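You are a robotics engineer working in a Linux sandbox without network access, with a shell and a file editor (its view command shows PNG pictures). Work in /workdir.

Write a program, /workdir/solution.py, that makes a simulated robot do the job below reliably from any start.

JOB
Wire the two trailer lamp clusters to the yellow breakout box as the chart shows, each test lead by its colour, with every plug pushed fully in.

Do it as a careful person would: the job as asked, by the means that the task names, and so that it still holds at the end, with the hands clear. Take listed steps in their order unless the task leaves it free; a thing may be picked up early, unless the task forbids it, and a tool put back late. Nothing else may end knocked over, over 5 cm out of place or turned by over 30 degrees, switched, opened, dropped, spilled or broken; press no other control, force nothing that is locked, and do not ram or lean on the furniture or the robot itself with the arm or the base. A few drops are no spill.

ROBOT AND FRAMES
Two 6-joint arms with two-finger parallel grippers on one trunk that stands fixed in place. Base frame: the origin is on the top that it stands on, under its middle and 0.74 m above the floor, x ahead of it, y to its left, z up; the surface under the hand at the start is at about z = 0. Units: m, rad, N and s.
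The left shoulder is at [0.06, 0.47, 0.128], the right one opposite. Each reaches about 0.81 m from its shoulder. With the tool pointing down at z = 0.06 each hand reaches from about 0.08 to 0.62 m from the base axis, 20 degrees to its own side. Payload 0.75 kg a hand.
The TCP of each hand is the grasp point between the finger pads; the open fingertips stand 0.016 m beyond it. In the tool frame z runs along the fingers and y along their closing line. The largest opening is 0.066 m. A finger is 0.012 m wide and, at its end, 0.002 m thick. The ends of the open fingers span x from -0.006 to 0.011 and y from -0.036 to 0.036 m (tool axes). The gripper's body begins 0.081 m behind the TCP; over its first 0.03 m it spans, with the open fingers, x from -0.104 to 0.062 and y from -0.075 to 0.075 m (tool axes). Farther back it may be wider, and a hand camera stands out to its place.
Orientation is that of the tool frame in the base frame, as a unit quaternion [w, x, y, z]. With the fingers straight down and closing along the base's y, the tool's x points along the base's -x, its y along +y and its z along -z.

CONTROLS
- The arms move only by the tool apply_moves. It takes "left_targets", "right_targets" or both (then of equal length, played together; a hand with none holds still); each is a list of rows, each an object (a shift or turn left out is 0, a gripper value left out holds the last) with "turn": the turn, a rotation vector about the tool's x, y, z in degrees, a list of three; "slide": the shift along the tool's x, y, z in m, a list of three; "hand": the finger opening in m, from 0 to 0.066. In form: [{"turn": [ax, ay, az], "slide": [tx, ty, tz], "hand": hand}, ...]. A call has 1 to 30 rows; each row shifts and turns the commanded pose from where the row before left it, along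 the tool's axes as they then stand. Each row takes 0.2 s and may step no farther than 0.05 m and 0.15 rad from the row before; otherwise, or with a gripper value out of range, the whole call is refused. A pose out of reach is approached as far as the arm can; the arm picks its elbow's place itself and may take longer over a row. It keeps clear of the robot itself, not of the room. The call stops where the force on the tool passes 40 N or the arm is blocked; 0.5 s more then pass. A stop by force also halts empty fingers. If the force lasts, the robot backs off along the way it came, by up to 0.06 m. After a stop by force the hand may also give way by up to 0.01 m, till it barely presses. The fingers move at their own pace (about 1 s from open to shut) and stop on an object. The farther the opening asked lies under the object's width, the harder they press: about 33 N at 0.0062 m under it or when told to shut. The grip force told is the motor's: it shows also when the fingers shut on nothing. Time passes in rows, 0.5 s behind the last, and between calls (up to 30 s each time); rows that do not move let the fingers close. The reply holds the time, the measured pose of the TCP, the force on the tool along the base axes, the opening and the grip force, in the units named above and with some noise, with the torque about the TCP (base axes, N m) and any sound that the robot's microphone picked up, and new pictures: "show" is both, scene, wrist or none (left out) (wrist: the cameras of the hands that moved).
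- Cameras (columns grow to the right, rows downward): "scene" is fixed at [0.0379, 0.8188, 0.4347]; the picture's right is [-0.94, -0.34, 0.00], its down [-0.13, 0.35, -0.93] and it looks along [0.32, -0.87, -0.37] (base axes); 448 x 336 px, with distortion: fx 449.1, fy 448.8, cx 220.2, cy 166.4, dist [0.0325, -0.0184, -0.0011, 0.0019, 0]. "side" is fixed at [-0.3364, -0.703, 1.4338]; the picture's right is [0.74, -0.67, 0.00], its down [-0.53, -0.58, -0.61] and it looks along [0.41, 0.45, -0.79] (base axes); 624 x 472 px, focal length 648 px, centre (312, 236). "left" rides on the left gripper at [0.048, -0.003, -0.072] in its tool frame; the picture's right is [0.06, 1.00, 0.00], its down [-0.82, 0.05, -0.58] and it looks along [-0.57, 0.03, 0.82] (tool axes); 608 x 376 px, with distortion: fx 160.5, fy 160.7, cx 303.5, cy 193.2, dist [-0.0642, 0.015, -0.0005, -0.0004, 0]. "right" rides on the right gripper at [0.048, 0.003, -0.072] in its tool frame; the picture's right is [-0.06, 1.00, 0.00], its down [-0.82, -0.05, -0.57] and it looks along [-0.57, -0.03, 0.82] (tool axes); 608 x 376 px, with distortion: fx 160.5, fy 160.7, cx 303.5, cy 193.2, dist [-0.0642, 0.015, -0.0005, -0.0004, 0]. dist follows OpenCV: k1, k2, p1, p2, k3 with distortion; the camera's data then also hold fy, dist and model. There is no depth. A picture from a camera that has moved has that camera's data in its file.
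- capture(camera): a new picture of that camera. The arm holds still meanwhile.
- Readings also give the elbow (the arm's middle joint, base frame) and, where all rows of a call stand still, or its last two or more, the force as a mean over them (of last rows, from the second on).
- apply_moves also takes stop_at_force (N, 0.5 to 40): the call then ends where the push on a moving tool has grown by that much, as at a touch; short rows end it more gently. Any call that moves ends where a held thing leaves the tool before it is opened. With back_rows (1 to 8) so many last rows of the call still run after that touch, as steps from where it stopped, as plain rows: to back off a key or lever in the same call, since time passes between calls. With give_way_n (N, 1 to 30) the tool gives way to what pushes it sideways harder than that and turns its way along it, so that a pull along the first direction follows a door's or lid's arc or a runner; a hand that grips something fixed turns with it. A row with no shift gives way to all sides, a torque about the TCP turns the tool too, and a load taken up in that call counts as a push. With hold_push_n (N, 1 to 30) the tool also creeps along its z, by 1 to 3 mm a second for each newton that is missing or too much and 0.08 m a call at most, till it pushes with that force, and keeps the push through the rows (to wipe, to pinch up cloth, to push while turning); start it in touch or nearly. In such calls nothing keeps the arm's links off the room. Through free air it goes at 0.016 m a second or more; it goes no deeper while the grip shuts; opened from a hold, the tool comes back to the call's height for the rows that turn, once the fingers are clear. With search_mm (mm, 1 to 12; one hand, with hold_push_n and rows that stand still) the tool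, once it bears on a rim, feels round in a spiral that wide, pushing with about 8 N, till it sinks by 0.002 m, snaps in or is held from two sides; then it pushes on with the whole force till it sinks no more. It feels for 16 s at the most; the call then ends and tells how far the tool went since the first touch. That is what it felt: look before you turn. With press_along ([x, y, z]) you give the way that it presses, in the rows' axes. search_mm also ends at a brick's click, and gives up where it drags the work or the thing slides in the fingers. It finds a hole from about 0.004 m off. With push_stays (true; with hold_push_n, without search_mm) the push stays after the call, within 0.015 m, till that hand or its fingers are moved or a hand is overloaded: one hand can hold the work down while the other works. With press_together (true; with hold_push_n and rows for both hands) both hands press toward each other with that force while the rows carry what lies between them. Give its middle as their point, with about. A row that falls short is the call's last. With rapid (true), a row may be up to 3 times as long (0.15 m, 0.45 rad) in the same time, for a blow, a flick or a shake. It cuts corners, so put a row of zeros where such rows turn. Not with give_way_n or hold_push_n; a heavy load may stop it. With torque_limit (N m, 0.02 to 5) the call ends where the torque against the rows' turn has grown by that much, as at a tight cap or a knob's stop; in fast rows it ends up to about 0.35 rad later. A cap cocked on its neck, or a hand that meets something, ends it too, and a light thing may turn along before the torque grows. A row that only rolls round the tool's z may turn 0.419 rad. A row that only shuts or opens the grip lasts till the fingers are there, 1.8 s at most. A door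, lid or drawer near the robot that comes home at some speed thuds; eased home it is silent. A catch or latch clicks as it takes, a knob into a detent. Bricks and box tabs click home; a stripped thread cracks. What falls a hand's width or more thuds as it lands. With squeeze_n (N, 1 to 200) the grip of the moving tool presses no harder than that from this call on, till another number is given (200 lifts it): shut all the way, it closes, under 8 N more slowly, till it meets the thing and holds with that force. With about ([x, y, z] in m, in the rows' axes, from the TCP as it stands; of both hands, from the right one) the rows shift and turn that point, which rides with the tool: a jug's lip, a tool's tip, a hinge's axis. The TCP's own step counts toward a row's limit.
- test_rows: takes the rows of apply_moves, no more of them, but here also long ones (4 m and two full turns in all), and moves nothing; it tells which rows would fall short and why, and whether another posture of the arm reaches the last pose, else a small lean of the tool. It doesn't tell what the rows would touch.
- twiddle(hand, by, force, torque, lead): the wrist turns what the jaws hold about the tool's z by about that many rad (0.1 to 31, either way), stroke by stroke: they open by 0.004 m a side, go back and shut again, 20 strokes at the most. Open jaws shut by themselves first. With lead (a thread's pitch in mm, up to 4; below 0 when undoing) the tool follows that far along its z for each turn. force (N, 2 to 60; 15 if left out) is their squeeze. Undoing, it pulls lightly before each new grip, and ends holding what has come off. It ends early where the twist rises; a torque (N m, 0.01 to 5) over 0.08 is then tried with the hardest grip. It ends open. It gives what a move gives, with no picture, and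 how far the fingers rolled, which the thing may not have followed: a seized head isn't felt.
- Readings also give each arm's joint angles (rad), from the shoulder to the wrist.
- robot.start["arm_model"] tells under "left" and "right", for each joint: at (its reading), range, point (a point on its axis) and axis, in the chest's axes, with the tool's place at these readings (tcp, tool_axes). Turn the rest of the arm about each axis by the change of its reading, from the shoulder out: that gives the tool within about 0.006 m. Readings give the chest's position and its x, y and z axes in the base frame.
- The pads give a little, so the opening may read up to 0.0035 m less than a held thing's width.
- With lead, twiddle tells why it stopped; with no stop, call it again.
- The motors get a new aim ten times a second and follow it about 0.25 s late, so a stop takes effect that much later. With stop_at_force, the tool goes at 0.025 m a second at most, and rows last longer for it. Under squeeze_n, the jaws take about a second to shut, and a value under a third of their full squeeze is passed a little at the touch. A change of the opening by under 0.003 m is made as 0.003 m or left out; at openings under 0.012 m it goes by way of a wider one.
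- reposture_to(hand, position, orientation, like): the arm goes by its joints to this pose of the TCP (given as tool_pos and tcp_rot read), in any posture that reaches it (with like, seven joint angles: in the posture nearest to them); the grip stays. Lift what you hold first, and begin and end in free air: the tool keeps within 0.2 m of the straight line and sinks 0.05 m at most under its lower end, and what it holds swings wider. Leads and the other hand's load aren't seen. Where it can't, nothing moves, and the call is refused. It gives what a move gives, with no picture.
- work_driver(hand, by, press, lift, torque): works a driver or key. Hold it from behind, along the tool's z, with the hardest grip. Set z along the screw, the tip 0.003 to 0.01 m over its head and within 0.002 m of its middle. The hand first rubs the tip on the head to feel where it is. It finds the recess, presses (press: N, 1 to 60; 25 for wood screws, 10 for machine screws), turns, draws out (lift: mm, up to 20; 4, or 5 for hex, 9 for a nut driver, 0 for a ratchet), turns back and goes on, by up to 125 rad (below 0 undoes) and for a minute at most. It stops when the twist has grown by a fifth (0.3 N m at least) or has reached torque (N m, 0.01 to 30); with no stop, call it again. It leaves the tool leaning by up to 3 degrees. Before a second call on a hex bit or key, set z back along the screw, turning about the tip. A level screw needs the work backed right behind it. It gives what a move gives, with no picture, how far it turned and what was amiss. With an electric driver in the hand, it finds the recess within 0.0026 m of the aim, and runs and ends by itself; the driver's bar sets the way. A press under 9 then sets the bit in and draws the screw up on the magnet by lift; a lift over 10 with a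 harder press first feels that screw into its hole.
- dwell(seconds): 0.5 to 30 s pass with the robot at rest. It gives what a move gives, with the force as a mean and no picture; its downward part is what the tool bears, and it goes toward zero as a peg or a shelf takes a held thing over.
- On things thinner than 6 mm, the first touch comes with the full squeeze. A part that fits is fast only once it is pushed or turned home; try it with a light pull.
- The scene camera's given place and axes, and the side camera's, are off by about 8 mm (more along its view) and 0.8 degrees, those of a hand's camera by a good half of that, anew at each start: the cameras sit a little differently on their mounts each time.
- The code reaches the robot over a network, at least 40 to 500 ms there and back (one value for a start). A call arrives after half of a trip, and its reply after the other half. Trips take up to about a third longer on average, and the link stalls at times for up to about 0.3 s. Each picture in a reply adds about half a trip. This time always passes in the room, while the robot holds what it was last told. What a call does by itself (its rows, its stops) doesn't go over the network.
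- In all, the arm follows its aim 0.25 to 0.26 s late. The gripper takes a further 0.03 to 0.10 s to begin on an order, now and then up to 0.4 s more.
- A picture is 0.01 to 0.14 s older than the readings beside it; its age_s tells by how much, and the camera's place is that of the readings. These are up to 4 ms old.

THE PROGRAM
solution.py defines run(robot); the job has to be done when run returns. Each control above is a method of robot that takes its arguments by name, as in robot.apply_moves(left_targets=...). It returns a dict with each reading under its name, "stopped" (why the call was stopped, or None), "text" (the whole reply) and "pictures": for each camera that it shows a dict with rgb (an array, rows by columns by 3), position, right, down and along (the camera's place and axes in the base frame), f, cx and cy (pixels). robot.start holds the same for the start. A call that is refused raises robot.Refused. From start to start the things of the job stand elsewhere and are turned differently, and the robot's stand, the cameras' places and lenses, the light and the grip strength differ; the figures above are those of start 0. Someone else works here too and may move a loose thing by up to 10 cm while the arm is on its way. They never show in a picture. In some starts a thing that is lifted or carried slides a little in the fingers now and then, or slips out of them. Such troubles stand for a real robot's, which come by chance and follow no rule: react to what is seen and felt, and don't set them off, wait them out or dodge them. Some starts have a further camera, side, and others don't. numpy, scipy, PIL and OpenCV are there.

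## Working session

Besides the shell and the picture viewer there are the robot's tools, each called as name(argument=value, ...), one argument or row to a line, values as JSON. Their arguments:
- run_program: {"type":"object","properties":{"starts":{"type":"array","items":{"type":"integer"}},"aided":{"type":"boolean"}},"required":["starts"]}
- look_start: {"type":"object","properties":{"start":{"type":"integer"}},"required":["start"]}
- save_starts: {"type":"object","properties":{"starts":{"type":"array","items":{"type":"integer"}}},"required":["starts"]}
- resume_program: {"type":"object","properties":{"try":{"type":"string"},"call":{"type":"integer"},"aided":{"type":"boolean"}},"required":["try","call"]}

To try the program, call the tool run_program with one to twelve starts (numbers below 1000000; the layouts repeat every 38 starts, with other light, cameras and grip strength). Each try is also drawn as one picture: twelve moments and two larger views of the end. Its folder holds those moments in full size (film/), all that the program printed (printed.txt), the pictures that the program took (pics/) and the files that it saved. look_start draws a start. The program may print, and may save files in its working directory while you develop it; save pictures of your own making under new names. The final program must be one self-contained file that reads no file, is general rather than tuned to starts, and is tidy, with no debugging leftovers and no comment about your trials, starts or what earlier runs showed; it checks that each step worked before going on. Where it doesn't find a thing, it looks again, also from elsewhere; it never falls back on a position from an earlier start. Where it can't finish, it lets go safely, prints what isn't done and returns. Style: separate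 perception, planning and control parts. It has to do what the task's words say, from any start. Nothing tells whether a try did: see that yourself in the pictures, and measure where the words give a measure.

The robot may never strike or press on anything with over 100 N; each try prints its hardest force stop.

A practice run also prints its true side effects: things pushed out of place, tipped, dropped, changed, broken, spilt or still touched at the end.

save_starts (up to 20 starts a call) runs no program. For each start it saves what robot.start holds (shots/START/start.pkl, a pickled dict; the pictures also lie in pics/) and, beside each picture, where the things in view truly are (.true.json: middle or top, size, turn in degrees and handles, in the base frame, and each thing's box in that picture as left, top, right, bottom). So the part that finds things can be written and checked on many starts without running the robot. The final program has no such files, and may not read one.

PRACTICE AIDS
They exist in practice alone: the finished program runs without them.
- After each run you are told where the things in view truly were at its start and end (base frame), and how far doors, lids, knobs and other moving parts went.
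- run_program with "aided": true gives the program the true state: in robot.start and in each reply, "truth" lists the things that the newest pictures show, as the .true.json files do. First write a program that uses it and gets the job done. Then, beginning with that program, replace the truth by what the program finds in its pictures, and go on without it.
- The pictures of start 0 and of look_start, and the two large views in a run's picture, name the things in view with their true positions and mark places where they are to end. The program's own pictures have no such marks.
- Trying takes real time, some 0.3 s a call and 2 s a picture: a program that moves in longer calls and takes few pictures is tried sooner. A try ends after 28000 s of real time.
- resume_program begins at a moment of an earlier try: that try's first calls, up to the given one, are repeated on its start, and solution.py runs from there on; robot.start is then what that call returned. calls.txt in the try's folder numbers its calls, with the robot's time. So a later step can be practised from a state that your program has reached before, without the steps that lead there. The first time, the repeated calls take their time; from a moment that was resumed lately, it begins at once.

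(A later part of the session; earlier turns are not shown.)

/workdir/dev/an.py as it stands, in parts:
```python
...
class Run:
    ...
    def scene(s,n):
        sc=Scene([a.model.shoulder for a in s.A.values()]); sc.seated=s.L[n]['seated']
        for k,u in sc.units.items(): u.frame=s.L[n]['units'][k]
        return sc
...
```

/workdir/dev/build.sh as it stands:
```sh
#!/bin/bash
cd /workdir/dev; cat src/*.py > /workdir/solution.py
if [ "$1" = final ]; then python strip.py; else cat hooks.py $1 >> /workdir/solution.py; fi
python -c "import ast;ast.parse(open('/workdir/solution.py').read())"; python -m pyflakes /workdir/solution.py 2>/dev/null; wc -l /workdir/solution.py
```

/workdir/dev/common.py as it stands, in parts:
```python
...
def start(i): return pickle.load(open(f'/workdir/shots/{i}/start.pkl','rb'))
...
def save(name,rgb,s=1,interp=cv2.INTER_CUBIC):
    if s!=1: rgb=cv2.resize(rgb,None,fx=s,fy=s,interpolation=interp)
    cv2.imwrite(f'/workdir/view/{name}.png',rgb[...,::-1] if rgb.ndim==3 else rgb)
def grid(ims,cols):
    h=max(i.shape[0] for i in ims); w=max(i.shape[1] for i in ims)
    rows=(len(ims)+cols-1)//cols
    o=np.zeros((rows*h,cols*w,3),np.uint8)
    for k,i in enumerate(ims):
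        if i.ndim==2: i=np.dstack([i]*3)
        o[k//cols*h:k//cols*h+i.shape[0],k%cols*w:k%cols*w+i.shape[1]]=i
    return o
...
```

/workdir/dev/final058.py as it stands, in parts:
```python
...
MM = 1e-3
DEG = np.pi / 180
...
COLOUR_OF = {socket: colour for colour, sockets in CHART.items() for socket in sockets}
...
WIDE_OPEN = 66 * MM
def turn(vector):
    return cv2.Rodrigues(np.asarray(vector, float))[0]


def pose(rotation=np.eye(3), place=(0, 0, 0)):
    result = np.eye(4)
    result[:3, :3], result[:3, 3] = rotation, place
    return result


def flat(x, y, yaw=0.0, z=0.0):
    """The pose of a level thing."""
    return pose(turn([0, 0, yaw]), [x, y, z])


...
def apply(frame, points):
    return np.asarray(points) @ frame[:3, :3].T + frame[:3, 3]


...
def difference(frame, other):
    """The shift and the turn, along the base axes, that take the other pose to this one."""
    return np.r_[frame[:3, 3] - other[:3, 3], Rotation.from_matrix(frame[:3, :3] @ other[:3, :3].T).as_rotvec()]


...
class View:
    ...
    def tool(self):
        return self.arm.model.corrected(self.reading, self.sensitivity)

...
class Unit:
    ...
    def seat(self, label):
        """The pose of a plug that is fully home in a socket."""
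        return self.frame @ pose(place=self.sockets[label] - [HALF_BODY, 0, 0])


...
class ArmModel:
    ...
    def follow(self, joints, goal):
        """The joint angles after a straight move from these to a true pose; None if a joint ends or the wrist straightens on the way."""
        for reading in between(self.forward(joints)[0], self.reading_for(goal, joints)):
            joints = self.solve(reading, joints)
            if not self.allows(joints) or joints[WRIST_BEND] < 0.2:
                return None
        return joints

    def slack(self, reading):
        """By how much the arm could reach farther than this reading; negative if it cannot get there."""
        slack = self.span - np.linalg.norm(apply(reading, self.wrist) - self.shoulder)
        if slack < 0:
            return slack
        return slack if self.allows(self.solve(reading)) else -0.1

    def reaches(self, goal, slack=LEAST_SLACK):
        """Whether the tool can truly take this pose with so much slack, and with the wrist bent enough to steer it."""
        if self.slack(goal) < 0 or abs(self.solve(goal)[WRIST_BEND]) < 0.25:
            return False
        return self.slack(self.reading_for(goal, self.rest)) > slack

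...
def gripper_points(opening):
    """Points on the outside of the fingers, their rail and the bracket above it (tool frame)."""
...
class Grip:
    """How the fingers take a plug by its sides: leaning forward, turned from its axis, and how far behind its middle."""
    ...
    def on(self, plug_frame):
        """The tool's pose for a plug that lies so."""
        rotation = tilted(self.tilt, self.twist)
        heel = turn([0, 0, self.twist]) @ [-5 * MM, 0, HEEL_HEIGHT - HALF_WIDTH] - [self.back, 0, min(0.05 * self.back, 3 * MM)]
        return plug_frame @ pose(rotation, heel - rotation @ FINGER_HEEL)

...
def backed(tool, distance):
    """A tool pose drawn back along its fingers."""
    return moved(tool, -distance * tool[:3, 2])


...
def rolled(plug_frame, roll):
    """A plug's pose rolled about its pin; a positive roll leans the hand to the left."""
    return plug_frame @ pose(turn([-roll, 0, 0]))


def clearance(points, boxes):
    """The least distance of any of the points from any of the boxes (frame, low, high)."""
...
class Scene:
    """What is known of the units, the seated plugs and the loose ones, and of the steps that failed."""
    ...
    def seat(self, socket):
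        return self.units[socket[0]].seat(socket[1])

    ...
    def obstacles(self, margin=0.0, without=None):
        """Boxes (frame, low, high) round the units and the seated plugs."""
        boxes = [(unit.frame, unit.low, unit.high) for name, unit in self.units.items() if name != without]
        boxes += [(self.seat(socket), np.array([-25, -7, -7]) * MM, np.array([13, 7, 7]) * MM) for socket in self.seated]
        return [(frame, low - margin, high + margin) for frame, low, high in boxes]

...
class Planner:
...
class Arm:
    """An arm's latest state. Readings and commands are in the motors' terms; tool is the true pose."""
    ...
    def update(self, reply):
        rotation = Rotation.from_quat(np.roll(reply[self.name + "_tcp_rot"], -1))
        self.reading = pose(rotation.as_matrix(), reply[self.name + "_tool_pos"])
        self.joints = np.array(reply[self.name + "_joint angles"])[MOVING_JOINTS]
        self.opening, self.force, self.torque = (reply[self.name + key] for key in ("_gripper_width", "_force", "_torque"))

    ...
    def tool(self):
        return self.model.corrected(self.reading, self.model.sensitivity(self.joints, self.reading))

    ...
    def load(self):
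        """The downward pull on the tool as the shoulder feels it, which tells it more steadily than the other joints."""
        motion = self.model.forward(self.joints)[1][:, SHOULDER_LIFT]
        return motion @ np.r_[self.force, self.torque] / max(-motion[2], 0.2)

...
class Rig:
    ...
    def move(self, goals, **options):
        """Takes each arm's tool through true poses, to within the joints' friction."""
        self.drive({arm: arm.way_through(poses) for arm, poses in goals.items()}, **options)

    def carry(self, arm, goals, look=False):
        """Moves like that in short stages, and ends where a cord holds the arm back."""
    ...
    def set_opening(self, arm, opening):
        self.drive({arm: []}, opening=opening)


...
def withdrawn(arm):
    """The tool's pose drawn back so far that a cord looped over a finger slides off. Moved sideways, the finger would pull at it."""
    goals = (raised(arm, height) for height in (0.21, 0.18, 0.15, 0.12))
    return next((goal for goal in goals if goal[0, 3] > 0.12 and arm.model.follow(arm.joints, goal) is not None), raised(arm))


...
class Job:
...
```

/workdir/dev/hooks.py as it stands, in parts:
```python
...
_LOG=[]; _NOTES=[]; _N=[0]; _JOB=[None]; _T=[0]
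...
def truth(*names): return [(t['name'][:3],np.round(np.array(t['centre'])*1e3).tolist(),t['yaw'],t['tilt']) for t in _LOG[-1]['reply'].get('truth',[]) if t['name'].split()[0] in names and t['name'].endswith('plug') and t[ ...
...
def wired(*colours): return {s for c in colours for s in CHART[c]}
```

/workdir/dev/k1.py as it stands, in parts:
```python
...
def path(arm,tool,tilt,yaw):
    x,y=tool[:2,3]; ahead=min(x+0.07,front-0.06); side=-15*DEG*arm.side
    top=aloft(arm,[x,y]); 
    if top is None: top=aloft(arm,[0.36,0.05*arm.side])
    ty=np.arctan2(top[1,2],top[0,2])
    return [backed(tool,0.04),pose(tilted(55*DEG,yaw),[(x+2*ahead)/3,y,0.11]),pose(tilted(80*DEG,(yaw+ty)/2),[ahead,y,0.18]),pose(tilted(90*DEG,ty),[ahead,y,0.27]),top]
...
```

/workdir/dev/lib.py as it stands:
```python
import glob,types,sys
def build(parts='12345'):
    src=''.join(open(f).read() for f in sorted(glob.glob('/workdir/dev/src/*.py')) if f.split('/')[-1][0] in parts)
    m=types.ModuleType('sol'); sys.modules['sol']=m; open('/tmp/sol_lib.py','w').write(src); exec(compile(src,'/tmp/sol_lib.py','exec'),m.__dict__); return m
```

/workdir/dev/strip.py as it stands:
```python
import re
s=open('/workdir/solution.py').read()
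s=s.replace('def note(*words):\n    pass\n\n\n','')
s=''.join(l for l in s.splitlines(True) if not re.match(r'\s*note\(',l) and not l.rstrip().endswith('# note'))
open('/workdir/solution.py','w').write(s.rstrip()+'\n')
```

```bash
cd /workdir/dev; cat > t58.py <<'E'
from an import *
st=start(1024); arms=[Arm(st,h) for h in('left','right')]
sc=Scene([a.model.shoulder for a in arms]); U=sc.units
def place(u,label,xy,yaw):
    u.frame=flat(0,0,yaw*DEG); d=np.array(xy)-u.seat(label)[:2,3]; u.frame=flat(*d,yaw*DEG)
place(U['left'],'TAIL',(0.437,0.255),0); place(U['box'],'54',(0.439,0.062),-16.3); place(U['right'],'TAIL',(0.343,-0.146),-3)
print({k:(u.frame[:2,3]*1e3) for k,u in U.items()})
sc.seated=set(COLOUR_OF)-{('box','L'),('box','58L')}
P=Planner(sc,arms)
for s in (('box','L'),('box','58L')):
    print(s,sc.seat(s)[:3,3]*1e3)
    for a in arms:
        for tilt in (30,38,46):
            g=Grip(tilt*DEG,0,0); o=[]
            for r in (-38,-30,-24,-12,0,12,24,32):
                t=g.on(rolled(sc.seat(s),r*DEG))
                o.append('%d:%s/%.0f'%(r,'R' if a.model.reaches(t,22*MM) else '-%.0f'%(a.model.slack(t)*1e3),1e3*clearance(apply(t,gripper_points(13*MM)),sc.obstacles(without='box'))))
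            print(a.name,tilt,*o)
E
python t58.py; cd ../runs/058_start1024; for n in 724 743 745 749 775; do python -c "
import json;j=json.load(open('pics/${n}_right.json'));print($n,j['position'],j['right'],j['along'])"; done
```

```text
{'left': array([450., 255.]), 'box': array([456.2,  74.7]), 'right': array([ 356. , -146.7])}
('box', 'L') [458.1 127.3  36. ]
left 30 -38:R/0 -30:R/3 -24:R/4 -12:R/3 0:R/0 12:R/0 24:R/0 32:R/0
left 38 -38:R/0 -30:R/3 -24:R/4 -12:R/7 0:R/0 12:R/0 24:-222/0 32:-232/0
left 46 -38:R/0 -30:R/3 -24:R/5 -12:R/6 0:R/0 12:-227/0 24:-243/0 32:-252/0
right 30 -38:R/0 -30:--100/3 -24:--17/4 -12:--56/3 0:--94/0 12:--132/0 24:--168/0 32:--189/0
right 38 -38:-19/0 -30:--1/3 -24:--18/4 -12:--53/7 0:--89/0 12:--124/0 24:--157/0 32:--177/0
right 46 -38:--100/0 -30:--7/3 -24:--21/5 -12:--53/6 0:--84/0 12:--116/0 24:--145/0 32:--164/0
('box', '58L') [467.6 159.9  36. ]
left 30 -38:R/9 -30:R/4 -24:R/0 -12:R/0 0:R/0 12:R/0 24:R/0 32:R/0
left 38 -38:R/7 -30:R/4 -24:R/1 -12:R/0 0:R/0 12:-220/0 24:-234/0 32:R/0
left 46 -38:R/7 -30:R/5 -24:R/3 -12:R/0 0:R/0 12:-243/0 24:-256/0 32:R/0
right 30 -38:--10/9 -30:--32/4 -24:--51/0 -12:--89/0 0:--128/0 12:--166/0 24:--201/0 32:--223/0
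right 38 -38:--14/7 -30:--35/4 -24:--52/1 -12:--87/0 0:--122/0 12:--157/0 24:--190/0 32:--211/0
right 46 -38:--22/7 -30:--40/5 -24:--55/3 -12:--86/0 0:--118/0 12:--150/0 24:--179/0 32:--198/0
724 [0.2376, -0.0475, 0.1059] [-0.8513, 0.5243, -0.0226] [0.4688, 0.7404, -0.4817]
743 [0.2838, -0.1569, 0.1679] [-0.0086, 0.9991, -0.04] [0.6274, -0.0258, -0.7783]
745 [0.3124, -0.1567, 0.1262] [0.0224, 0.9988, -0.0437] [0.983, -0.03, -0.1811]
749 [0.3504, -0.1566, 0.0972] [0.0048, 0.9992, -0.0402] [0.8586, -0.0248, -0.512]
775 [0.2621, -0.069, 0.223] [0.0201, 0.9971, -0.0738] [0.8949, -0.0508, -0.4434]
```

```bash
cd /workdir/dev; python - <<'E'
from common import *
im=cv2.imread('/workdir/runs/058_start1024/film/09_1016s.png')[...,::-1]; print(im.shape)
h,w=im.shape[:2]
save('b',im[0:int(h*.6),int(w*.3):int(w*.9)],4)
E
```

```text
(400, 640, 3)
```

View /workdir/view/b.png

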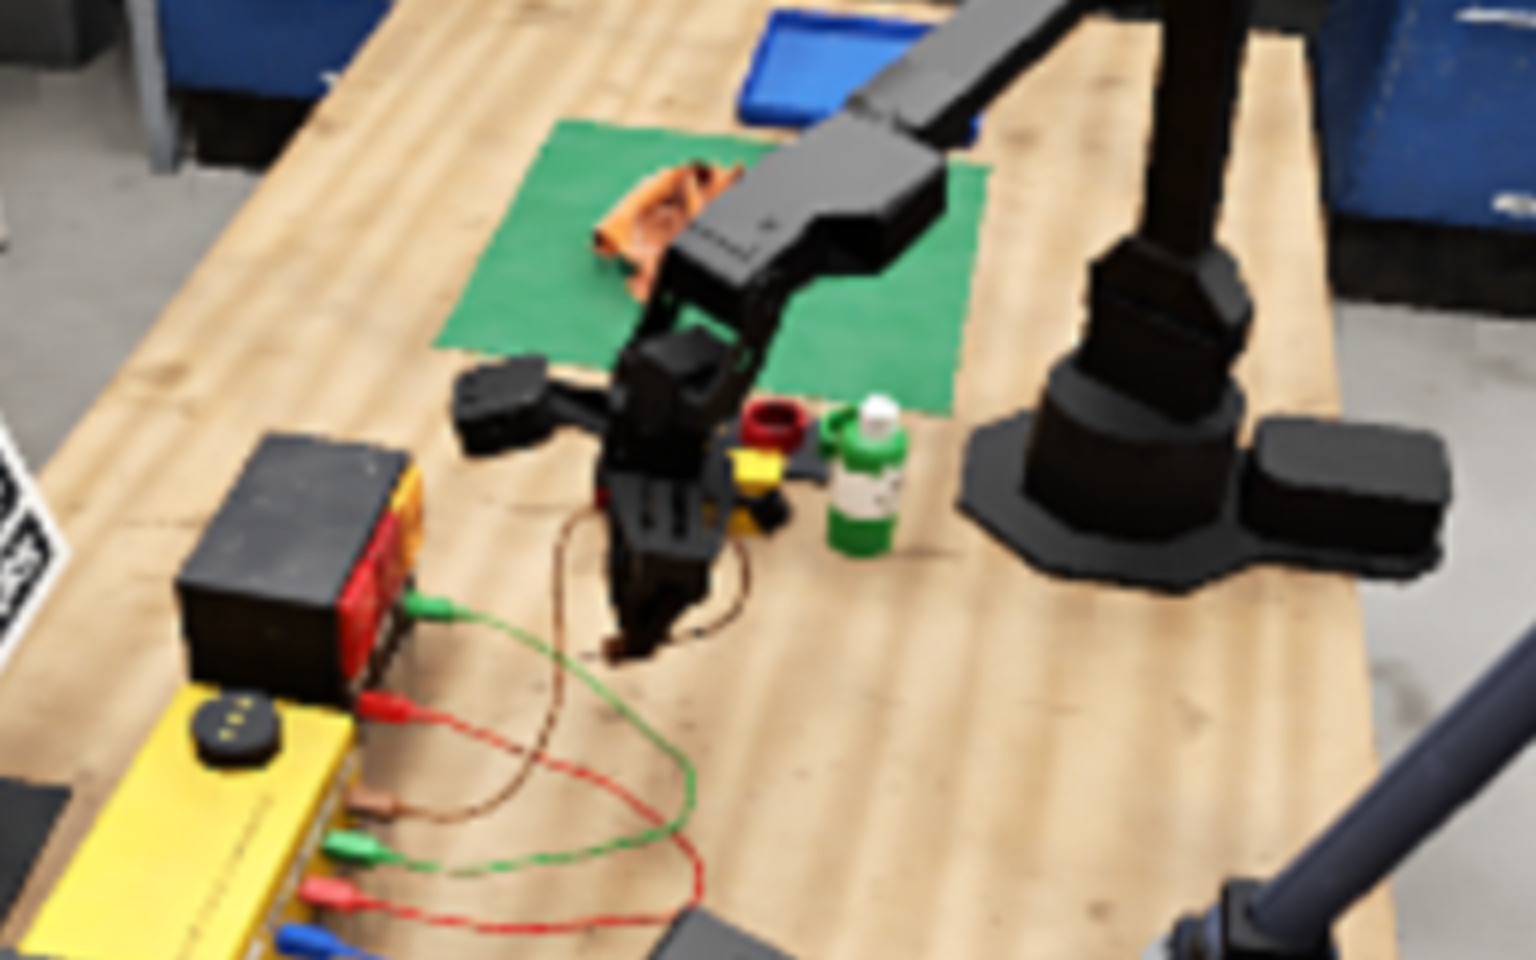

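```bash
cd /workdir/dev; cat > x_shed.py <<'E'
def setup(robot):
    now=robot.start; robot.start=_pk.load(open('/workdir/shots/1024/start.pkl','rb')); job=Job(robot); _LOG[0]['first']=robot.start
    for a in job.arms: a.update(now); a.command=a.reading; a.adrift=False
    for u,f in zip(job.scene.units.values(),((0.45,0.255,0),(0.45,0.055,0),(0.45,-0.146,0))): u.frame=flat(*f)
    job.scene.seated=wired('blue','red','green','brown')
    return job
def tell(job,tag,shot=True):
    a=job.arms[1]; lag=difference(a.command,a.reading); c=-0.085*a.reading[:3,2]
    s='%s p%s F%s T%s Tc%s load %.1f lag%s %s'%(tag,np.round(a.reading[:3,3]*1e3),a.force,a.torque,np.round(a.torque-np.cross(c,a.force),2),a.load,np.round(np.r_[lag[:3]*1e3,lag[3:]/DEG],1),a.held_back)
    if shot: job.rig.robot.capture(camera='scene'); s+=' '+str([t[1] for t in truth('brown','red')])
    print(_N[0],s)
def dipped(tool,roll,shift):
    c=apply(tool,[0,0,-0.085]); R=turn([-roll,0,0])
    return pose(R@tool[:3,:3],c+R@(tool[:3,3]-c)+shift)
def _run(robot):
    job=setup(robot); rig=job.rig; a=job.arms[1]; t0=a.tool
    tell(job,'start'); robot.capture(camera='side')
    for d in (0.012,0.025,0.038,0.05,0.063,0.076):
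        rig.move({a:[backed(t0,d)]}); tell(job,'up%g'%d)
    robot.capture(camera='side')
    low=backed(t0,0.028); rig.move({a:[low]}); tell(job,'low')
    for r,s in ((-25,(-0.015,0,0)),(-50,(-0.03,0,0)),(-50,(-0.03,0.03,0.01)),(-50,(-0.03,0.06,0.02)),(-50,(-0.03,0.09,0.04)),(-50,(-0.03,0.11,0.07)),(-50,(-0.03,0.12,0.1)),(-50,(-0.03,0.12,0.13))):
        g=dipped(low,r*DEG,np.array(s)); print(a.model.follow(a.joints,g) is not None,end=' '); rig.move({a:[g]}); tell(job,'dip')
E
./build.sh x_shed.py
```

```text
2125 /workdir/solution.py
```

resume_program(
  try="058_start1024",
  call=717,
  aided=true,
)

```text
start 1024: the program ran to its end; ended at 1073 s after 33 calls; force stops 0; side effects: breakout box tipped; brown test lead is still touched; picture: runs/060_start1024/film.png
truly, at the start (base frame, m): yellow test lead middle [0.275, 0.103, 0.003]; yellow plug middle [0.398, 0.109, 0.007], turned -100.0 degrees; yellow plug middle [0.387, 0.06, 0.007], turned -100.0 degrees; blue test lead middle [0.255, -0.113, 0.004]; blue plug middle [0.361, -0.053, 0.007], turned -77.0 degrees; blue plug middle [0.38, -0.116, 0.007], turned -78.0 degrees; black test lead middle [0.192, 0.165, 0.003]; black plug middle [0.309, 0.202, 0.007], turned -84.0 degrees; black plug middle [0.311, 0.148, 0.007], turned -88.0 degrees; brown test lead middle [0.27, 0.22, 0.003]; brown plug middle [0.391, 0.228, 0.007], turned -98.0 degrees; brown plug middle [0.384, 0.178, 0.007], turned -98.0 degrees; red test lead middle [0.294, -0.127, 0.003]; red plug middle [0.405, -0.178, 0.007], turned -126.0 degrees; red plug middle [0.374, -0.217, 0.007], turned -127.0 degrees; green test lead middle [0.263, 0.0, 0.003]
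truly, at the end (base frame, m): yellow test lead middle [0.275, 0.104, 0.003]; yellow plug middle [0.398, 0.109, 0.007], turned -100.0 degrees; yellow plug middle [0.387, 0.06, 0.007], turned -101.0 degrees; blue test lead middle [0.458, 0.15, 0.08]; blue plug middle [0.437, 0.209, 0.036], turned 90.0 degrees; blue plug middle [0.532, 0.077, 0.117], turned -159.0 degrees; black test lead middle [0.273, 0.274, 0.003]; black plug middle [0.363, 0.205, 0.007], turned -148.0 degrees; black plug middle [0.321, 0.151, 0.007], turned -150.0 degrees; brown test lead middle [0.434, -0.039, 0.18]; brown plug middle [0.448, 0.019, 0.115], turned -123.0 degrees; brown plug middle [0.461, -0.125, 0.051], turned 176.0 degrees; red test lead middle [0.405, 0.023, 0.111]; red plug middle [0.504, 0.057, 0.116], turned -122.0 degrees; red plug middle [0.471, -0.081, 0.05], turned -108.0 degrees; green test lead middle [0.384, -0.051, 0.122]
-30.0, 36.0], [458.0, -154.0, 37.0], [443.0, 38.0, 36.0], [457.0, -107.0, 36.0]]
14 up0.076 p[ 426. -160.   85.] F[17.6, 15.4, -26.9] T[0.22, -0.47, 0.18] Tc[ 1.62 -1.    0.79] load 23.8 lag[-0.8  3.8 32.9  2.6 -2.3  0.3] True [[442.0, -30.0, 36.0], [453.0, -160.0, 37.0], [443.0, 38.0, 36.0], [449.0, -114.0, 36.0]]
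17 low p[ 444. -155.   82.] F[-0.8, 0.4, 2.9] T[-0.26, 0.23, -0.14] Tc[-0.24  0.19 -0.13] load -2.2 lag[ 0.3 -2.8 -7.2 -0.3  0.3 -0.3] False [[442.0, -30.0, 37.0], [453.0, -160.0, 36.0], [443.0, 38.0, 36.0], [449.0, -114.0, 36.0]]
True 19 dip p[ 428. -120.   73.] F[10.8, 13.7, -5.7] T[-0.38, 0.1, 0.04] Tc[ 0.45 -0.48  0.2 ] load 4.5 lag[ 1.6 -4.7  7.3  1.1 -0.4 -0.6] False [[442.0, -30.0, 37.0], [453.0, -160.0, 36.0], [443.0, 38.0, 36.0], [449.0, -114.0, 36.0]]
True 21 dip p[404. -90.  83.] F[12.3, 17.9, -15.3] T[-0.44, -0.1, -0.12] Tc[-0.34 -0.27 -0.24] load 13.9 lag[10.4 -7.7 16.9  1.6 -0.7 -1.9] True [[442.0, -30.0, 37.0], [453.0, -160.0, 36.0], [443.0, 38.0, 36.0], [449.0, -114.0, 36.0]]
True 23 dip p[403. -69. 100.] F[-6.8, -4.7, -7.1] T[-0.14, 0.36, 0.18] Tc[-0.8   0.96  0.41] load 8.2 lag[11.5  2.   9.9  0.9 -1.1 -1. ] False [[444.0, -30.0, 43.0], [453.0, -160.0, 36.0], [446.0, 38.0, 42.0], [449.0, -114.0, 36.0]]
False 25 dip p[411. -45. 107.] F[-10.4, -10.3, -4.8] T[-0.26, 0.25, 0.08] Tc[-1.09  0.98  0.31] load 6.0 lag[ 4.1  7.9 13.2  1.4 -1.  -0. ] False [[446.0, -30.0, 47.0], [453.0, -160.0, 36.0], [447.0, 38.0, 46.0], [449.0, -114.0, 36.0]]
True 27 dip p[420. -25. 127.] F[-10.2, -15.7, -7.7] T[0.01, -0.04, -0.2] Tc[-1.27  0.79 -0.2 ] load 7.7 lag[-5.7 17.3 13.1  1.3 -1.4  1.7] False [[457.0, -30.0, 66.0], [453.0, -160.0, 36.0], [458.0, 38.0, 65.0], [449.0, -114.0, 36.0]]
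True 29 dip p[423.  -8. 150.] F[-12.5, -19.6, -12.0] T[0.36, -0.02, -0.1] Tc[-1.37  1.09 -0.12] load 10.6 lag[-8.4 20.9 19.3  1.9 -2.   2.2] True [[448.0, -11.0, 84.0], [453.0, -160.0, 37.0], [462.0, 55.0, 84.0], [449.0, -114.0, 36.0]]
True 31 dip p[429.  -4. 166.] F[-11.8, -22.7, -17.0] T[0.34, 0.03, -0.19] Tc[-1.84  1.3  -0.37] load 15.0 lag[-14.1  27.2  33.3   3.1  -3.2   3.4] True [[461.0, -11.0, 99.0], [459.0, -136.0, 37.0], [477.0, 54.0, 98.0], [464.0, -91.0, 36.0]]
True 33 dip p[434.  -1. 190.] F[-3.6, -12.7, -20.0] T[0.78, -0.04, -0.07] Tc[-0.98  0.87 -0.33] load 17.7 lag[-19.5  24.   40.    3.5  -3.5   3.7] True [[466.0, 4.0, 116.0], [462.0, -127.0, 54.0], [515.0, 51.0, 117.0], [473.0, -82.0, 53.0]]
seated 8 steps 0 pushes 0 mishaps 0 calls 33 t 1072.3 cpu 1
```

```bash
cd /workdir/runs/060_start1024; head -8 printed.txt; ls pics | grep png | tr '\n' ' '; cd /workdir/dev; cat > sc.py <<'E'
import sys
from common import *
fs=sorted(glob.glob(f'/workdir/runs/{sys.argv[1]}/pics/*_scene.png'),key=lambda p:int(os.path.basename(p).split('_')[0]))
x0,y0,x1,y1=map(int,sys.argv[2:6]); z=float(sys.argv[6]); o=[]
for f in fs:
    im=cv2.resize(cv2.imread(f)[y0:y1,x0:x1,::-1],None,fx=z,fy=z,interpolation=cv2.INTER_CUBIC); im=(255*(im/255)**0.65).astype(np.uint8); cv2.putText(im,os.path.basename(f)[:4],(5,18),0,0.6,(255,0,255),2); o.append(im)
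save('a',grid(o,int(sys.argv[7])))
E
python sc.py 060_start1024 110 50 270 210 2.6 4
```

```text
1 start p[ 456. -159.   49.] F[-5.6, -6.7, -0.4] T[0.19, 0.02, 0.05] Tc[-0.33  0.47 -0.2 ] load 1.5 lag[0. 0. 0. 0. 0. 0.] False [[442.0, -30.0, 36.0], [459.0, -152.0, 36.0], [443.0, 38.0, 36.0], [458.0, -106.0, 36.0]]
4 up0.012 p[ 453. -159.   51.] F[4.0, 4.5, -7.6] T[0.19, -0.24, 0.13] Tc[ 0.57 -0.29  0.3 ] load 6.0 lag[-1.8  0.9  8.9  0.5 -0.3  0.2] False [[442.0, -30.0, 36.0], [459.0, -152.0, 36.0], [443.0, 38.0, 36.0], [458.0, -106.0, 36.0]]
6 up0.025 p[ 447. -157.   65.] F[7.4, 8.8, -5.4] T[0.17, -0.24, 0.14] Tc[ 0.87 -0.62  0.47] load 3.3 lag[-0.9 -1.3  7.1  0.2 -0.1  0.1] False [[442.0, -30.0, 36.0], [459.0, -152.0, 36.0], [443.0, 38.0, 36.0], [458.0, -106.0, 36.0]]
8 up0.038 p[ 441. -157.   74.] F[6.0, 6.8, -7.0] T[0.14, -0.28, 0.15] Tc[ 0.69 -0.5   0.41] load 5.4 lag[-0.7 -0.8 10.2  0.5 -0.4 -0.1] False [[442.0, -30.0, 36.0], [459.0, -152.0, 36.0], [443.0, 38.0, 36.0], [458.0, -106.0, 36.0]]
10 up0.05 p[ 434. -156.   81.] F[4.5, 5.3, -11.0] T[0.15, -0.31, 0.18] Tc[ 0.61 -0.29  0.38] load 9.7 lag[ 1.4 -1.3 13.7  1.  -0.8 -0.1] False [[442.0, -30.0, 36.0], [459.0, -153.0, 37.0], [443.0, 38.0, 36.0], [458.0, -106.0, 36.0]]
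12 up0.063 p[ 430. -158.   83.] F[11.4, 10.6, -21.5] T[0.24, -0.49, 0.16] Tc[ 1.19 -0.67  0.57] load 19.0 lag[ 0.5  1.6 23.1  1.7 -1.6  0.1] True [[442.0, -30.0, 36.0], [458.0, -154.0, 37.0], [443.0, 38.0, 36.0], [457.0, -107.0, 36.0]]
14 up0.076 p[ 426. -160.   85.] F[17.6, 15.4, -26.9] T[0.22, -0.47, 0.18] Tc[ 1.62 -1.    0.79] load 23.8 lag[-0.8  3.8 32.9  2.6 -2.3  0.3] True [[442.0, -30.0, 36.0], [453.0, -160.0, 37.0], [443.0, 38.0, 36.0], [449.0, -114.0, 36.0]]
17 low p[ 444. -155.   82.] F[-0.8, 0.4, 2.9] T[-0.26, 0.23, -0.14] Tc[-0.24  0.19 -0.13] load -2.2 lag[ 0.3 -2.8 -7.2 -0.3  0.3 -0.3] False [[442.0, -30.0, 37.0], [453.0, -160.0, 36.0], [443.0, 38.0, 36.0], [449.0, -114.0, 36.0]]
774_scene.png 775_side.png 777_scene.png 779_scene.png 781_scene.png 783_scene.png 785_scene.png 787_scene.png 788_side.png 790_scene.png 792_scene.png 794_scene.png 796_scene.png 798_scene.png 800_scene.png 802_scene.png 804_scene.png 806_scene.png 
```

View /workdir/view/a.png

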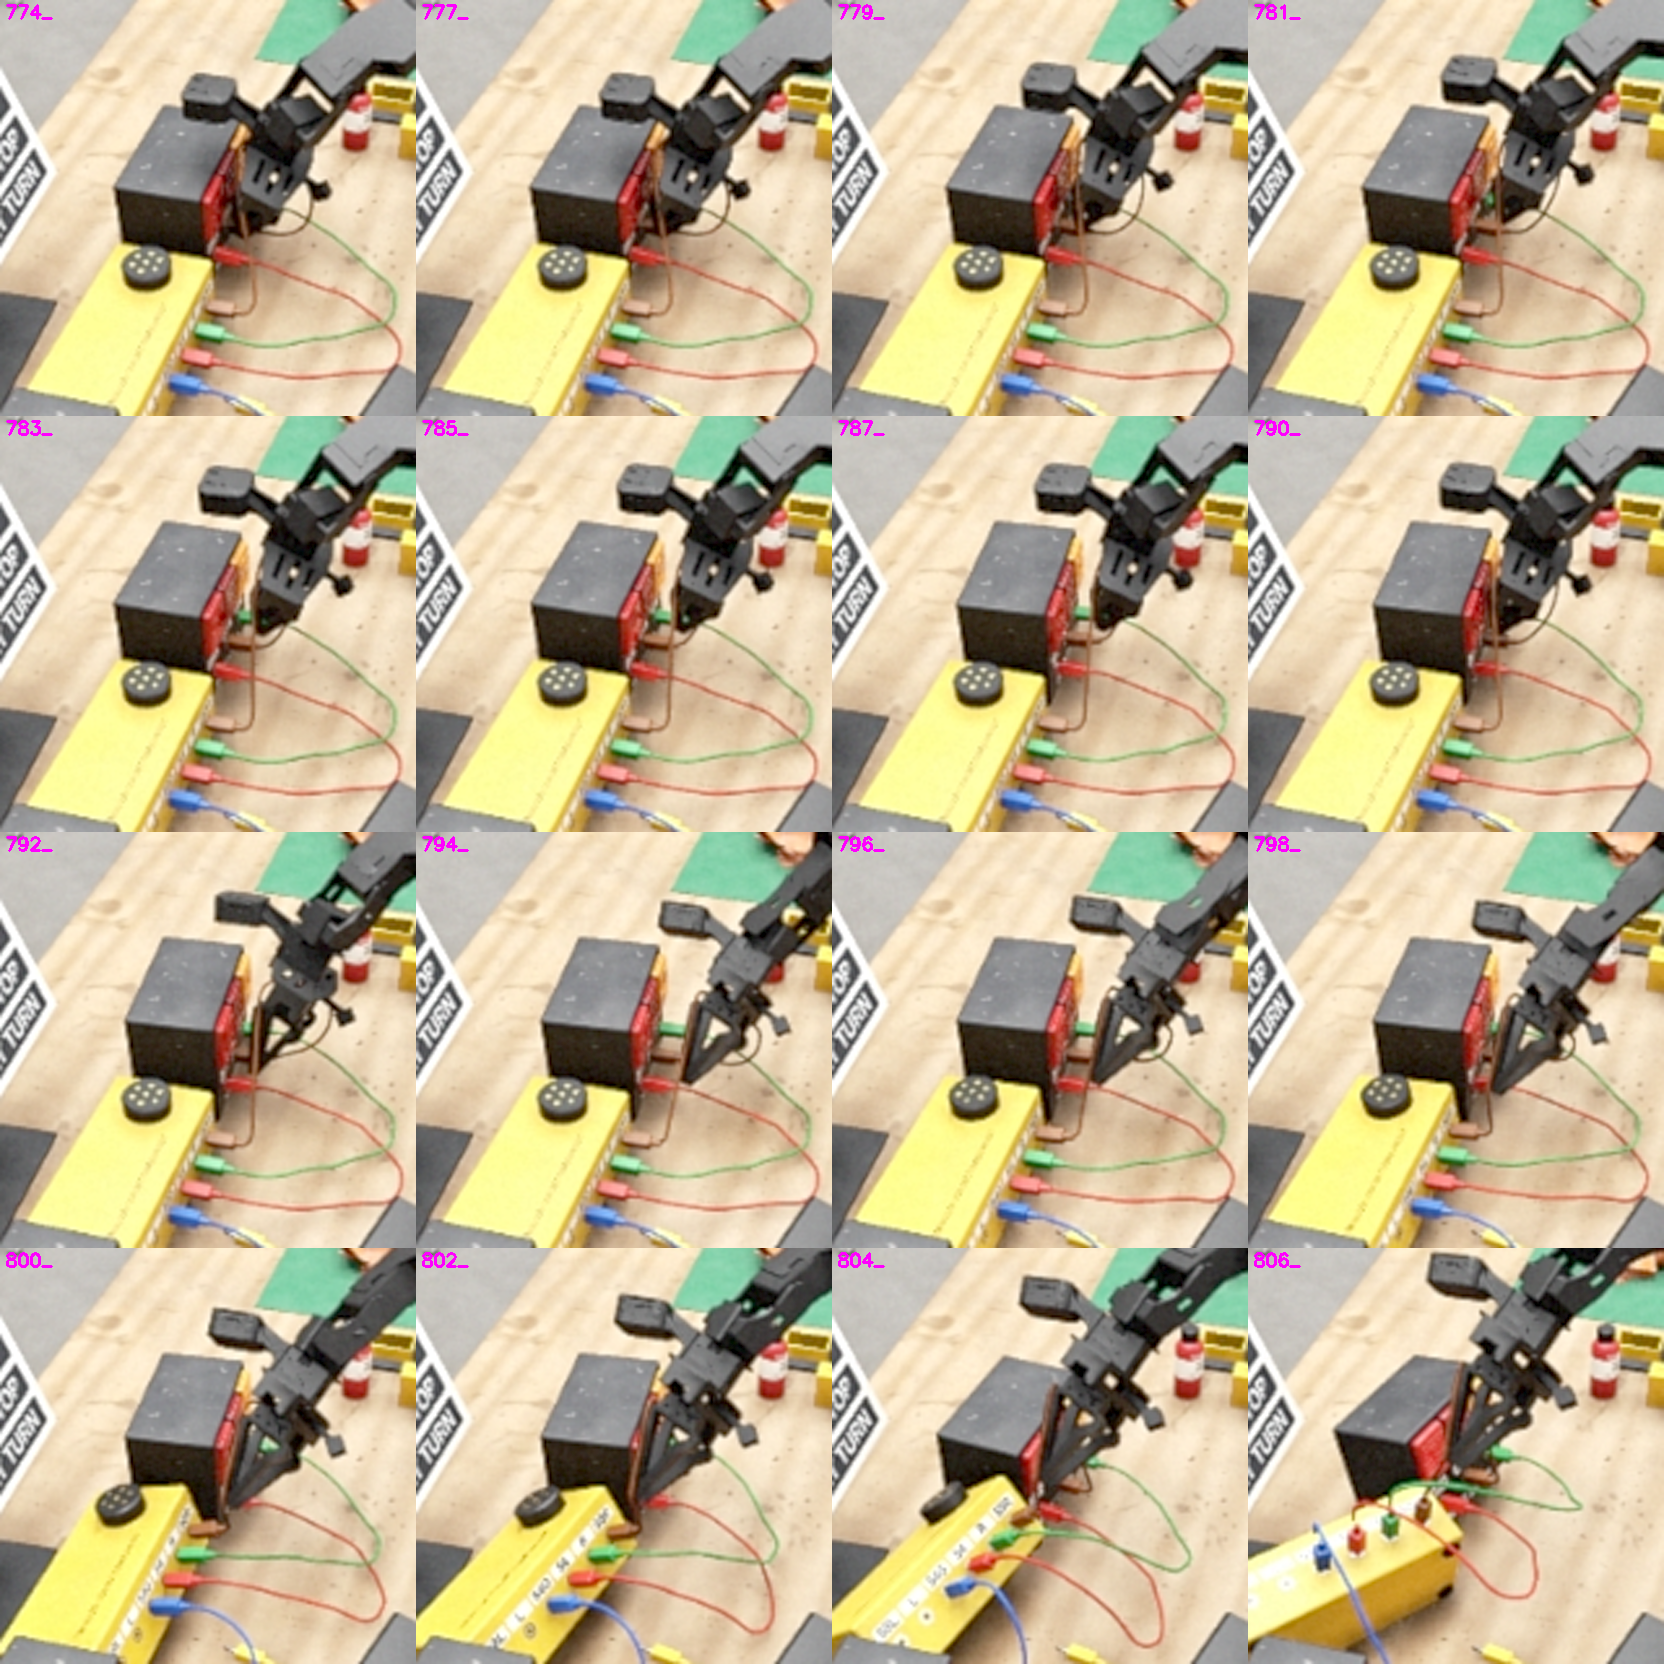

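```bash
cd /workdir/dev; python - <<'E'
from common import *
def g(f,box,z,gam=0.5):
    im=cv2.imread(f)[box[1]:box[3],box[0]:box[2],::-1]; im=cv2.resize(im,None,fx=z,fy=z,interpolation=cv2.INTER_CUBIC); return (255*(im/255)**gam).astype(np.uint8)
d='/workdir/runs/060_start1024/'
print(os.listdir(d+'film'))
j=json.load(open(d+'pics/788_side.json')); p=np.array([0.39,-0.16,0.14])-j['position']; u=int(j['cx']+j['f']*p@j['right']/(p@j['along'])); v=int(j['cy']+j['f']*p@j['down']/(p@j['along']))
o=[g(d+'pics/775_side.png',(u-45,v-40,u+45,v+50),7),g(d+'pics/788_side.png',(u-45,v-40,u+45,v+50),7),g(d+'pics/796_scene.png',(185,85,275,175),7),g(d+'pics/802_scene.png',(180,70,270,160),7),g(d+'pics/804_scene.png',(180,60,270,150),7),g('/workdir/runs/058_start1024/film/09_1016s.png',(190,245,345,400),4)]
save('a',grid(o,3))
E
```

```text
['05_565s.png', '10_1069s.png', '06_776s.png', '09_1064s.png', '02_122s.png', '11_1073s.png', '04_371s.png', '00_0s.png', '03_235s.png', '01_66s.png', '07_964s.png', '08_1057s.png']
```

View /workdir/view/a.png

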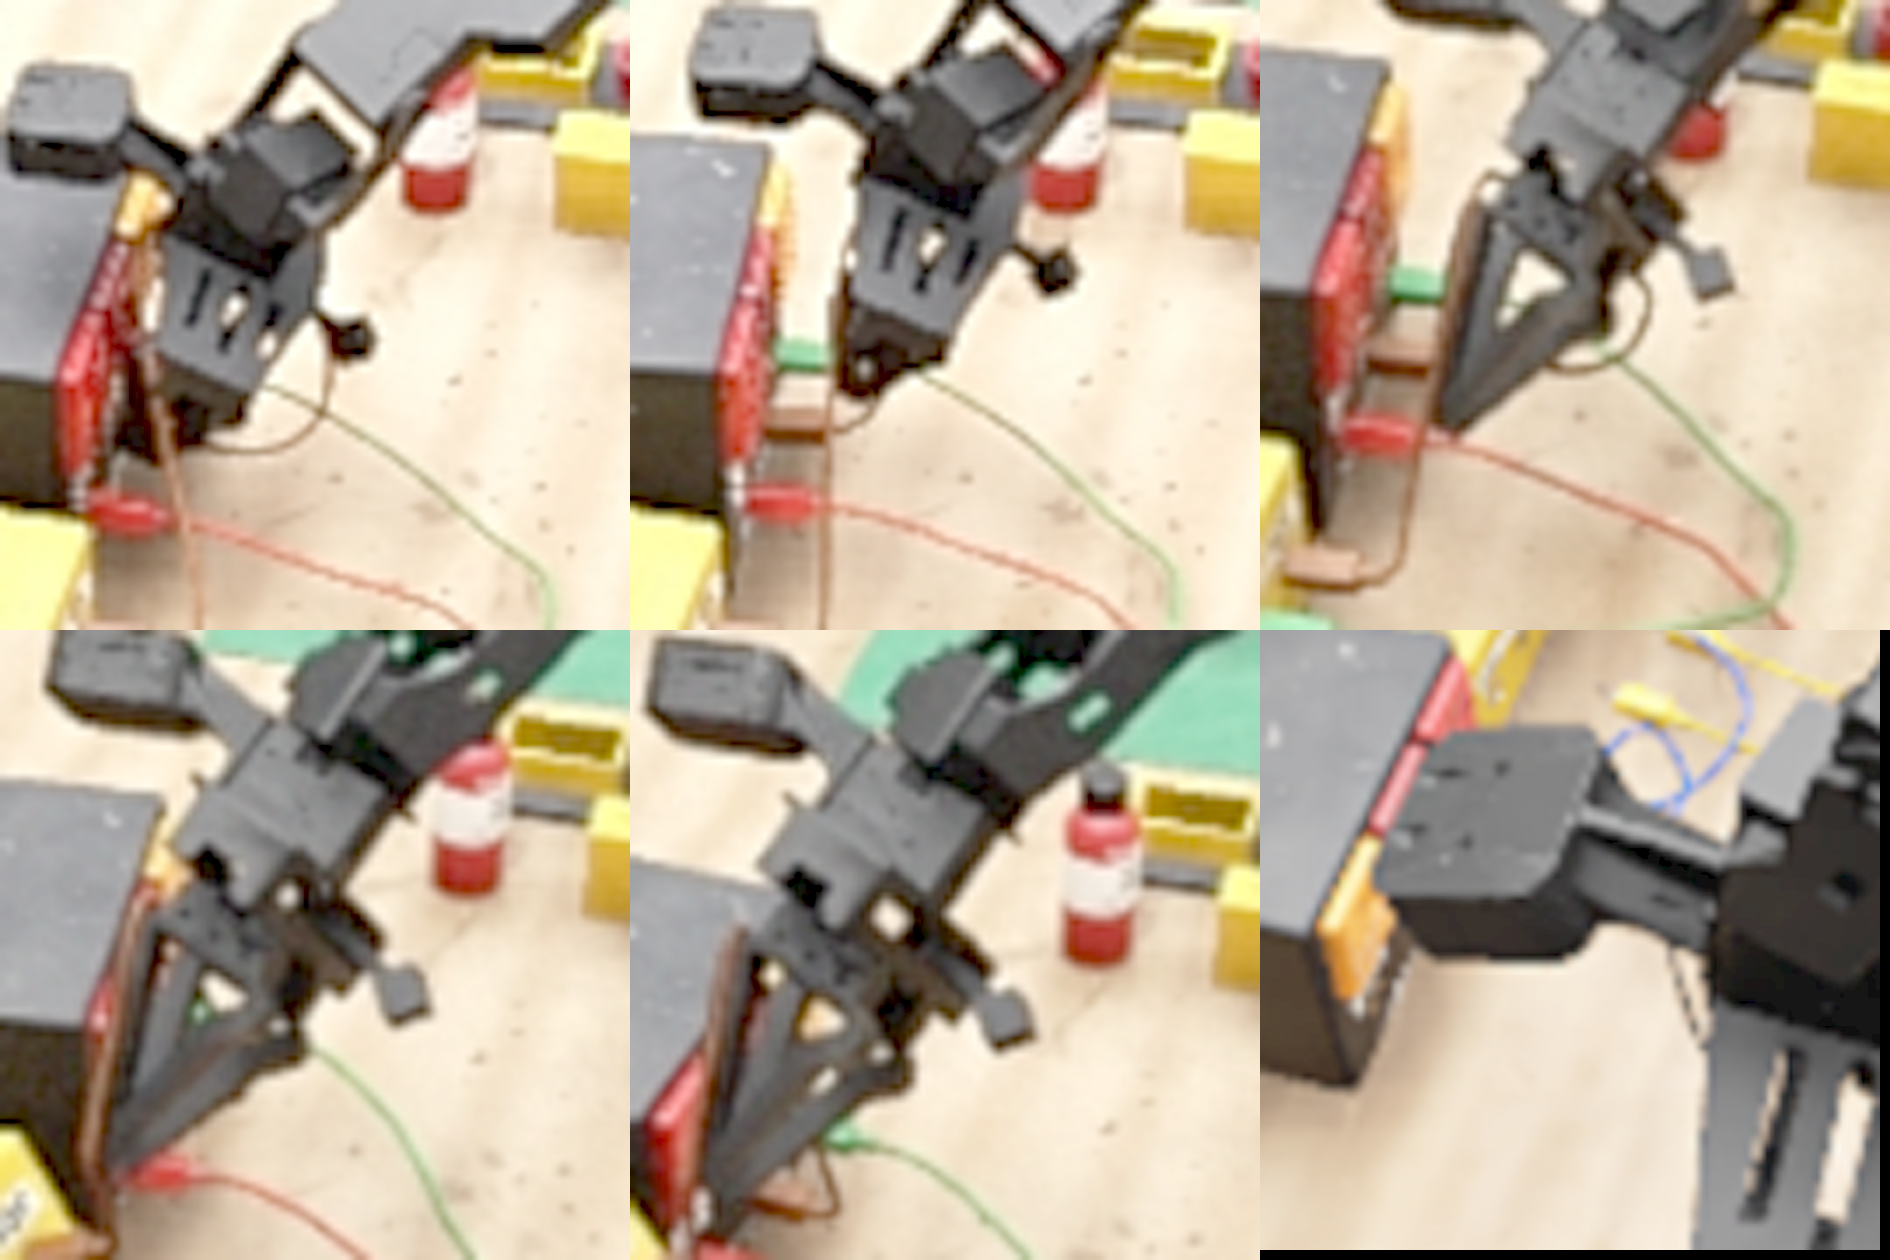

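```bash
cd /workdir/dev; sed -n '1,/^def _run/p' x_shed.py > x_head.txt; cp x_head.txt x_shed.py; cat >> x_shed.py <<'E'
    job=setup(robot); rig=job.rig; a=job.arms[1]; t0=a.tool
    try: rig.carry(a,[withdrawn(a)])
    except Snag: pass
    tell(job,'snag')
    low=backed(t0,0.028); rig.move({a:[low]}); rig.set_opening(a,0.0); tell(job,'shut'); robot.capture(camera='right')
    for d in (0.05,0.065,0.08,0.1,0.13):
        rig.move({a:[backed(t0,d)]}); tell(job,'up%g'%d)
        if a.held_back: break
    robot.capture(camera='right')
    if a.held_back:
        rig.move({a:[low]}); rig.set_opening(a,WIDE_OPEN); tell(job,'wide'); robot.capture(camera='right')
        rig.set_opening(a,0.0); tell(job,'shut'); robot.capture(camera='right')
        for d in (0.05,0.065,0.08,0.1,0.13):
            rig.move({a:[backed(t0,d)]}); tell(job,'up%g'%d)
            if a.held_back: break
E
./build.sh x_shed.py
```

```text
2132 /workdir/solution.py
```

resume_program(
  try="058_start1024",
  call=717,
  aided=true,
)

```text
start 1024: the program ran to its end; ended at 1075 s after 35 calls; force stops 0; side effects: none; picture: runs/061_start1024/film.png
truly, at the start (base frame, m): yellow test lead middle [0.275, 0.103, 0.003]; yellow plug middle [0.398, 0.109, 0.007], turned -100.0 degrees; yellow plug middle [0.387, 0.06, 0.007], turned -100.0 degrees; blue test lead middle [0.255, -0.113, 0.004]; blue plug middle [0.361, -0.053, 0.007], turned -77.0 degrees; blue plug middle [0.38, -0.116, 0.007], turned -78.0 degrees; black test lead middle [0.192, 0.165, 0.003]; black plug middle [0.309, 0.202, 0.007], turned -84.0 degrees; black plug middle [0.311, 0.148, 0.007], turned -88.0 degrees; brown test lead middle [0.27, 0.22, 0.003]; brown plug middle [0.391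, 0.228, 0.007], turned -98.0 degrees; brown plug middle [0.384, 0.178, 0.007], turned -98.0 degrees; red test lead middle [0.294, -0.127, 0.003]; red plug middle [0.405, -0.178, 0.007], turned -126.0 degrees; red plug middle [0.374, -0.217, 0.007], turned -127.0 degrees; green test lead middle [0.263, 0.0, 0.003]
truly, at the end (base frame, m): yellow test lead middle [0.275, 0.104, 0.003]; yellow plug middle [0.398, 0.109, 0.007], turned -100.0 degrees; yellow plug middle [0.387, 0.06, 0.007], turned -101.0 degrees; blue test lead middle [0.378, 0.142, 0.015]; blue plug middle [0.437, 0.209, 0.036], turned 87.0 degrees; blue plug middle [0.444, 0.072, 0.036], turned -91.0 degrees; black test lead middle [0.273, 0.274, 0.003]; black plug middle [0.363, 0.205, 0.007], turned -148.0 degrees; black plug middle [0.321, 0.151, 0.007], turned -150.0 degrees; brown test lead middle [0.438, -0.138, 0.094]; brown plug middle [0.442, -0.03, 0.036], turned -90.0 degrees; brown plug middle [0.456, -0.157, 0.036], turned -153.0 degrees; red test lead middle [0.336, -0.045, 0.018]; red plug middle [0.443, 0.038, 0.036], turned -91.0 degrees; red plug middle [0.453, -0.111, 0.036], turned -87.0 degrees; green test lead middle [0.344, -0.106, 0.02]
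lag[-0.1  1.5  7.7  0.6 -0.8  0.1] False [[442.0, -30.0, 36.0], [456.0, -157.0, 36.0], [443.0, 38.0, 36.0], [453.0, -111.0, 36.0]]
13 up0.08 p[ 423. -156.  114.] F[-0.1, 0.7, -8.2] T[0.15, -0.28, 0.17] Tc[0.24 0.01 0.19] load 7.6 lag[ 0.3  0.5  7.8  0.6 -0.7 -0.1] False [[442.0, -30.0, 36.0], [456.0, -157.0, 36.0], [443.0, 38.0, 36.0], [453.0, -111.0, 36.0]]
15 up0.1 p[ 414. -153.  130.] F[2.8, 2.8, -10.3] T[0.11, -0.26, 0.15] Tc[ 0.37 -0.13  0.26] load 9.8 lag[ 1.5 -1.8 10.2  0.8 -1.  -0. ] False [[442.0, -30.0, 36.0], [456.0, -157.0, 37.0], [443.0, 38.0, 36.0], [453.0, -111.0, 36.0]]
17 up0.13 p[ 397. -150.  138.] F[6.5, 7.8, -23.6] T[0.18, -0.07, 0.18] Tc[0.94 0.15 0.46] load 23.4 lag[ 5.4 -3.5 29.2  2.3 -2.8 -0.3] True [[442.0, -30.0, 37.0], [456.0, -157.0, 37.0], [443.0, 38.0, 36.0], [453.0, -111.0, 36.0]]
21 wide p[ 446. -154.   82.] F[-5.1, -5.5, 0.5] T[0.34, -0.1, 0.1] Tc[-0.09  0.28 -0.11] load -0.4 lag[-0.9 -3.2 -7.2 -0.7  0.5  0.3] False [[442.0, -30.0, 36.0], [456.0, -157.0, 36.0], [443.0, 38.0, 36.0], [453.0, -111.0, 36.0]]
24 shut p[ 446. -154.   81.] F[2.1, 1.8, 3.3] T[-0.12, 0.22, -0.11] Tc[ 0.01 -0.06 -0.04] load -3.1 lag[-0.8 -3.5 -6.2 -0.8  0.6  0.3] False [[442.0, -30.0, 36.0], [456.0, -157.0, 36.0], [443.0, 38.0, 36.0], [453.0, -111.0, 36.0]]
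27 up0.05 p[ 437. -155.   90.] F[8.5, 8.7, -4.2] T[0.18, -0.21, 0.16] Tc[ 0.87 -0.72  0.49] load 2.7 lag[-1.1 -2.2  4.4 -0.2  0.3  0.4] False [[442.0, -30.0, 36.0], [456.0, -157.0, 36.0], [443.0, 38.0, 36.0], [453.0, -111.0, 36.0]]
29 up0.065 p[ 430. -155.  103.] F[7.3, 8.3, -3.0] T[0.19, -0.25, 0.15] Tc[ 0.84 -0.71  0.47] load 1.8 lag[-0.5 -1.5  5.4 -0.1  0.1  0.4] False [[442.0, -30.0, 36.0], [456.0, -157.0, 36.0], [443.0, 38.0, 36.0], [453.0, -111.0, 36.0]]
31 up0.08 p[ 422. -156.  114.] F[0.1, 1.4, -7.8] T[0.22, -0.24, 0.14] Tc[0.36 0.02 0.19] load 7.1 lag[ 0.8  0.7  8.3  0.4 -0.3  0.3] False [[442.0, -30.0, 36.0], [456.0, -157.0, 36.0], [443.0, 38.0, 36.0], [453.0, -111.0, 36.0]]
33 up0.1 p[ 415. -156.  131.] F[0.4, -0.1, -7.2] T[0.18, -0.21, 0.14] Tc[0.2  0.01 0.14] load 6.6 lag[ 0.2  1.4  9.1  0.6 -0.4  0.2] False [[442.0, -30.0, 36.0], [456.0, -157.0, 36.0], [443.0, 38.0, 36.0], [453.0, -111.0, 36.0]]
35 up0.13 p[ 403. -155.  159.] F[0.6, -0.1, -7.3] T[0.15, -0.23, 0.13] Tc[ 0.17 -0.02  0.13] load 6.8 lag[-0.3  1.2  8.4  0.4 -0.2  0.2] False [[442.0, -30.0, 36.0], [456.0, -157.0, 36.0], [443.0, 38.0, 36.0], [453.0, -111.0, 36.0]]
seated 8 steps 0 pushes 0 mishaps 0 calls 35 t 1075.2 cpu 1
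```

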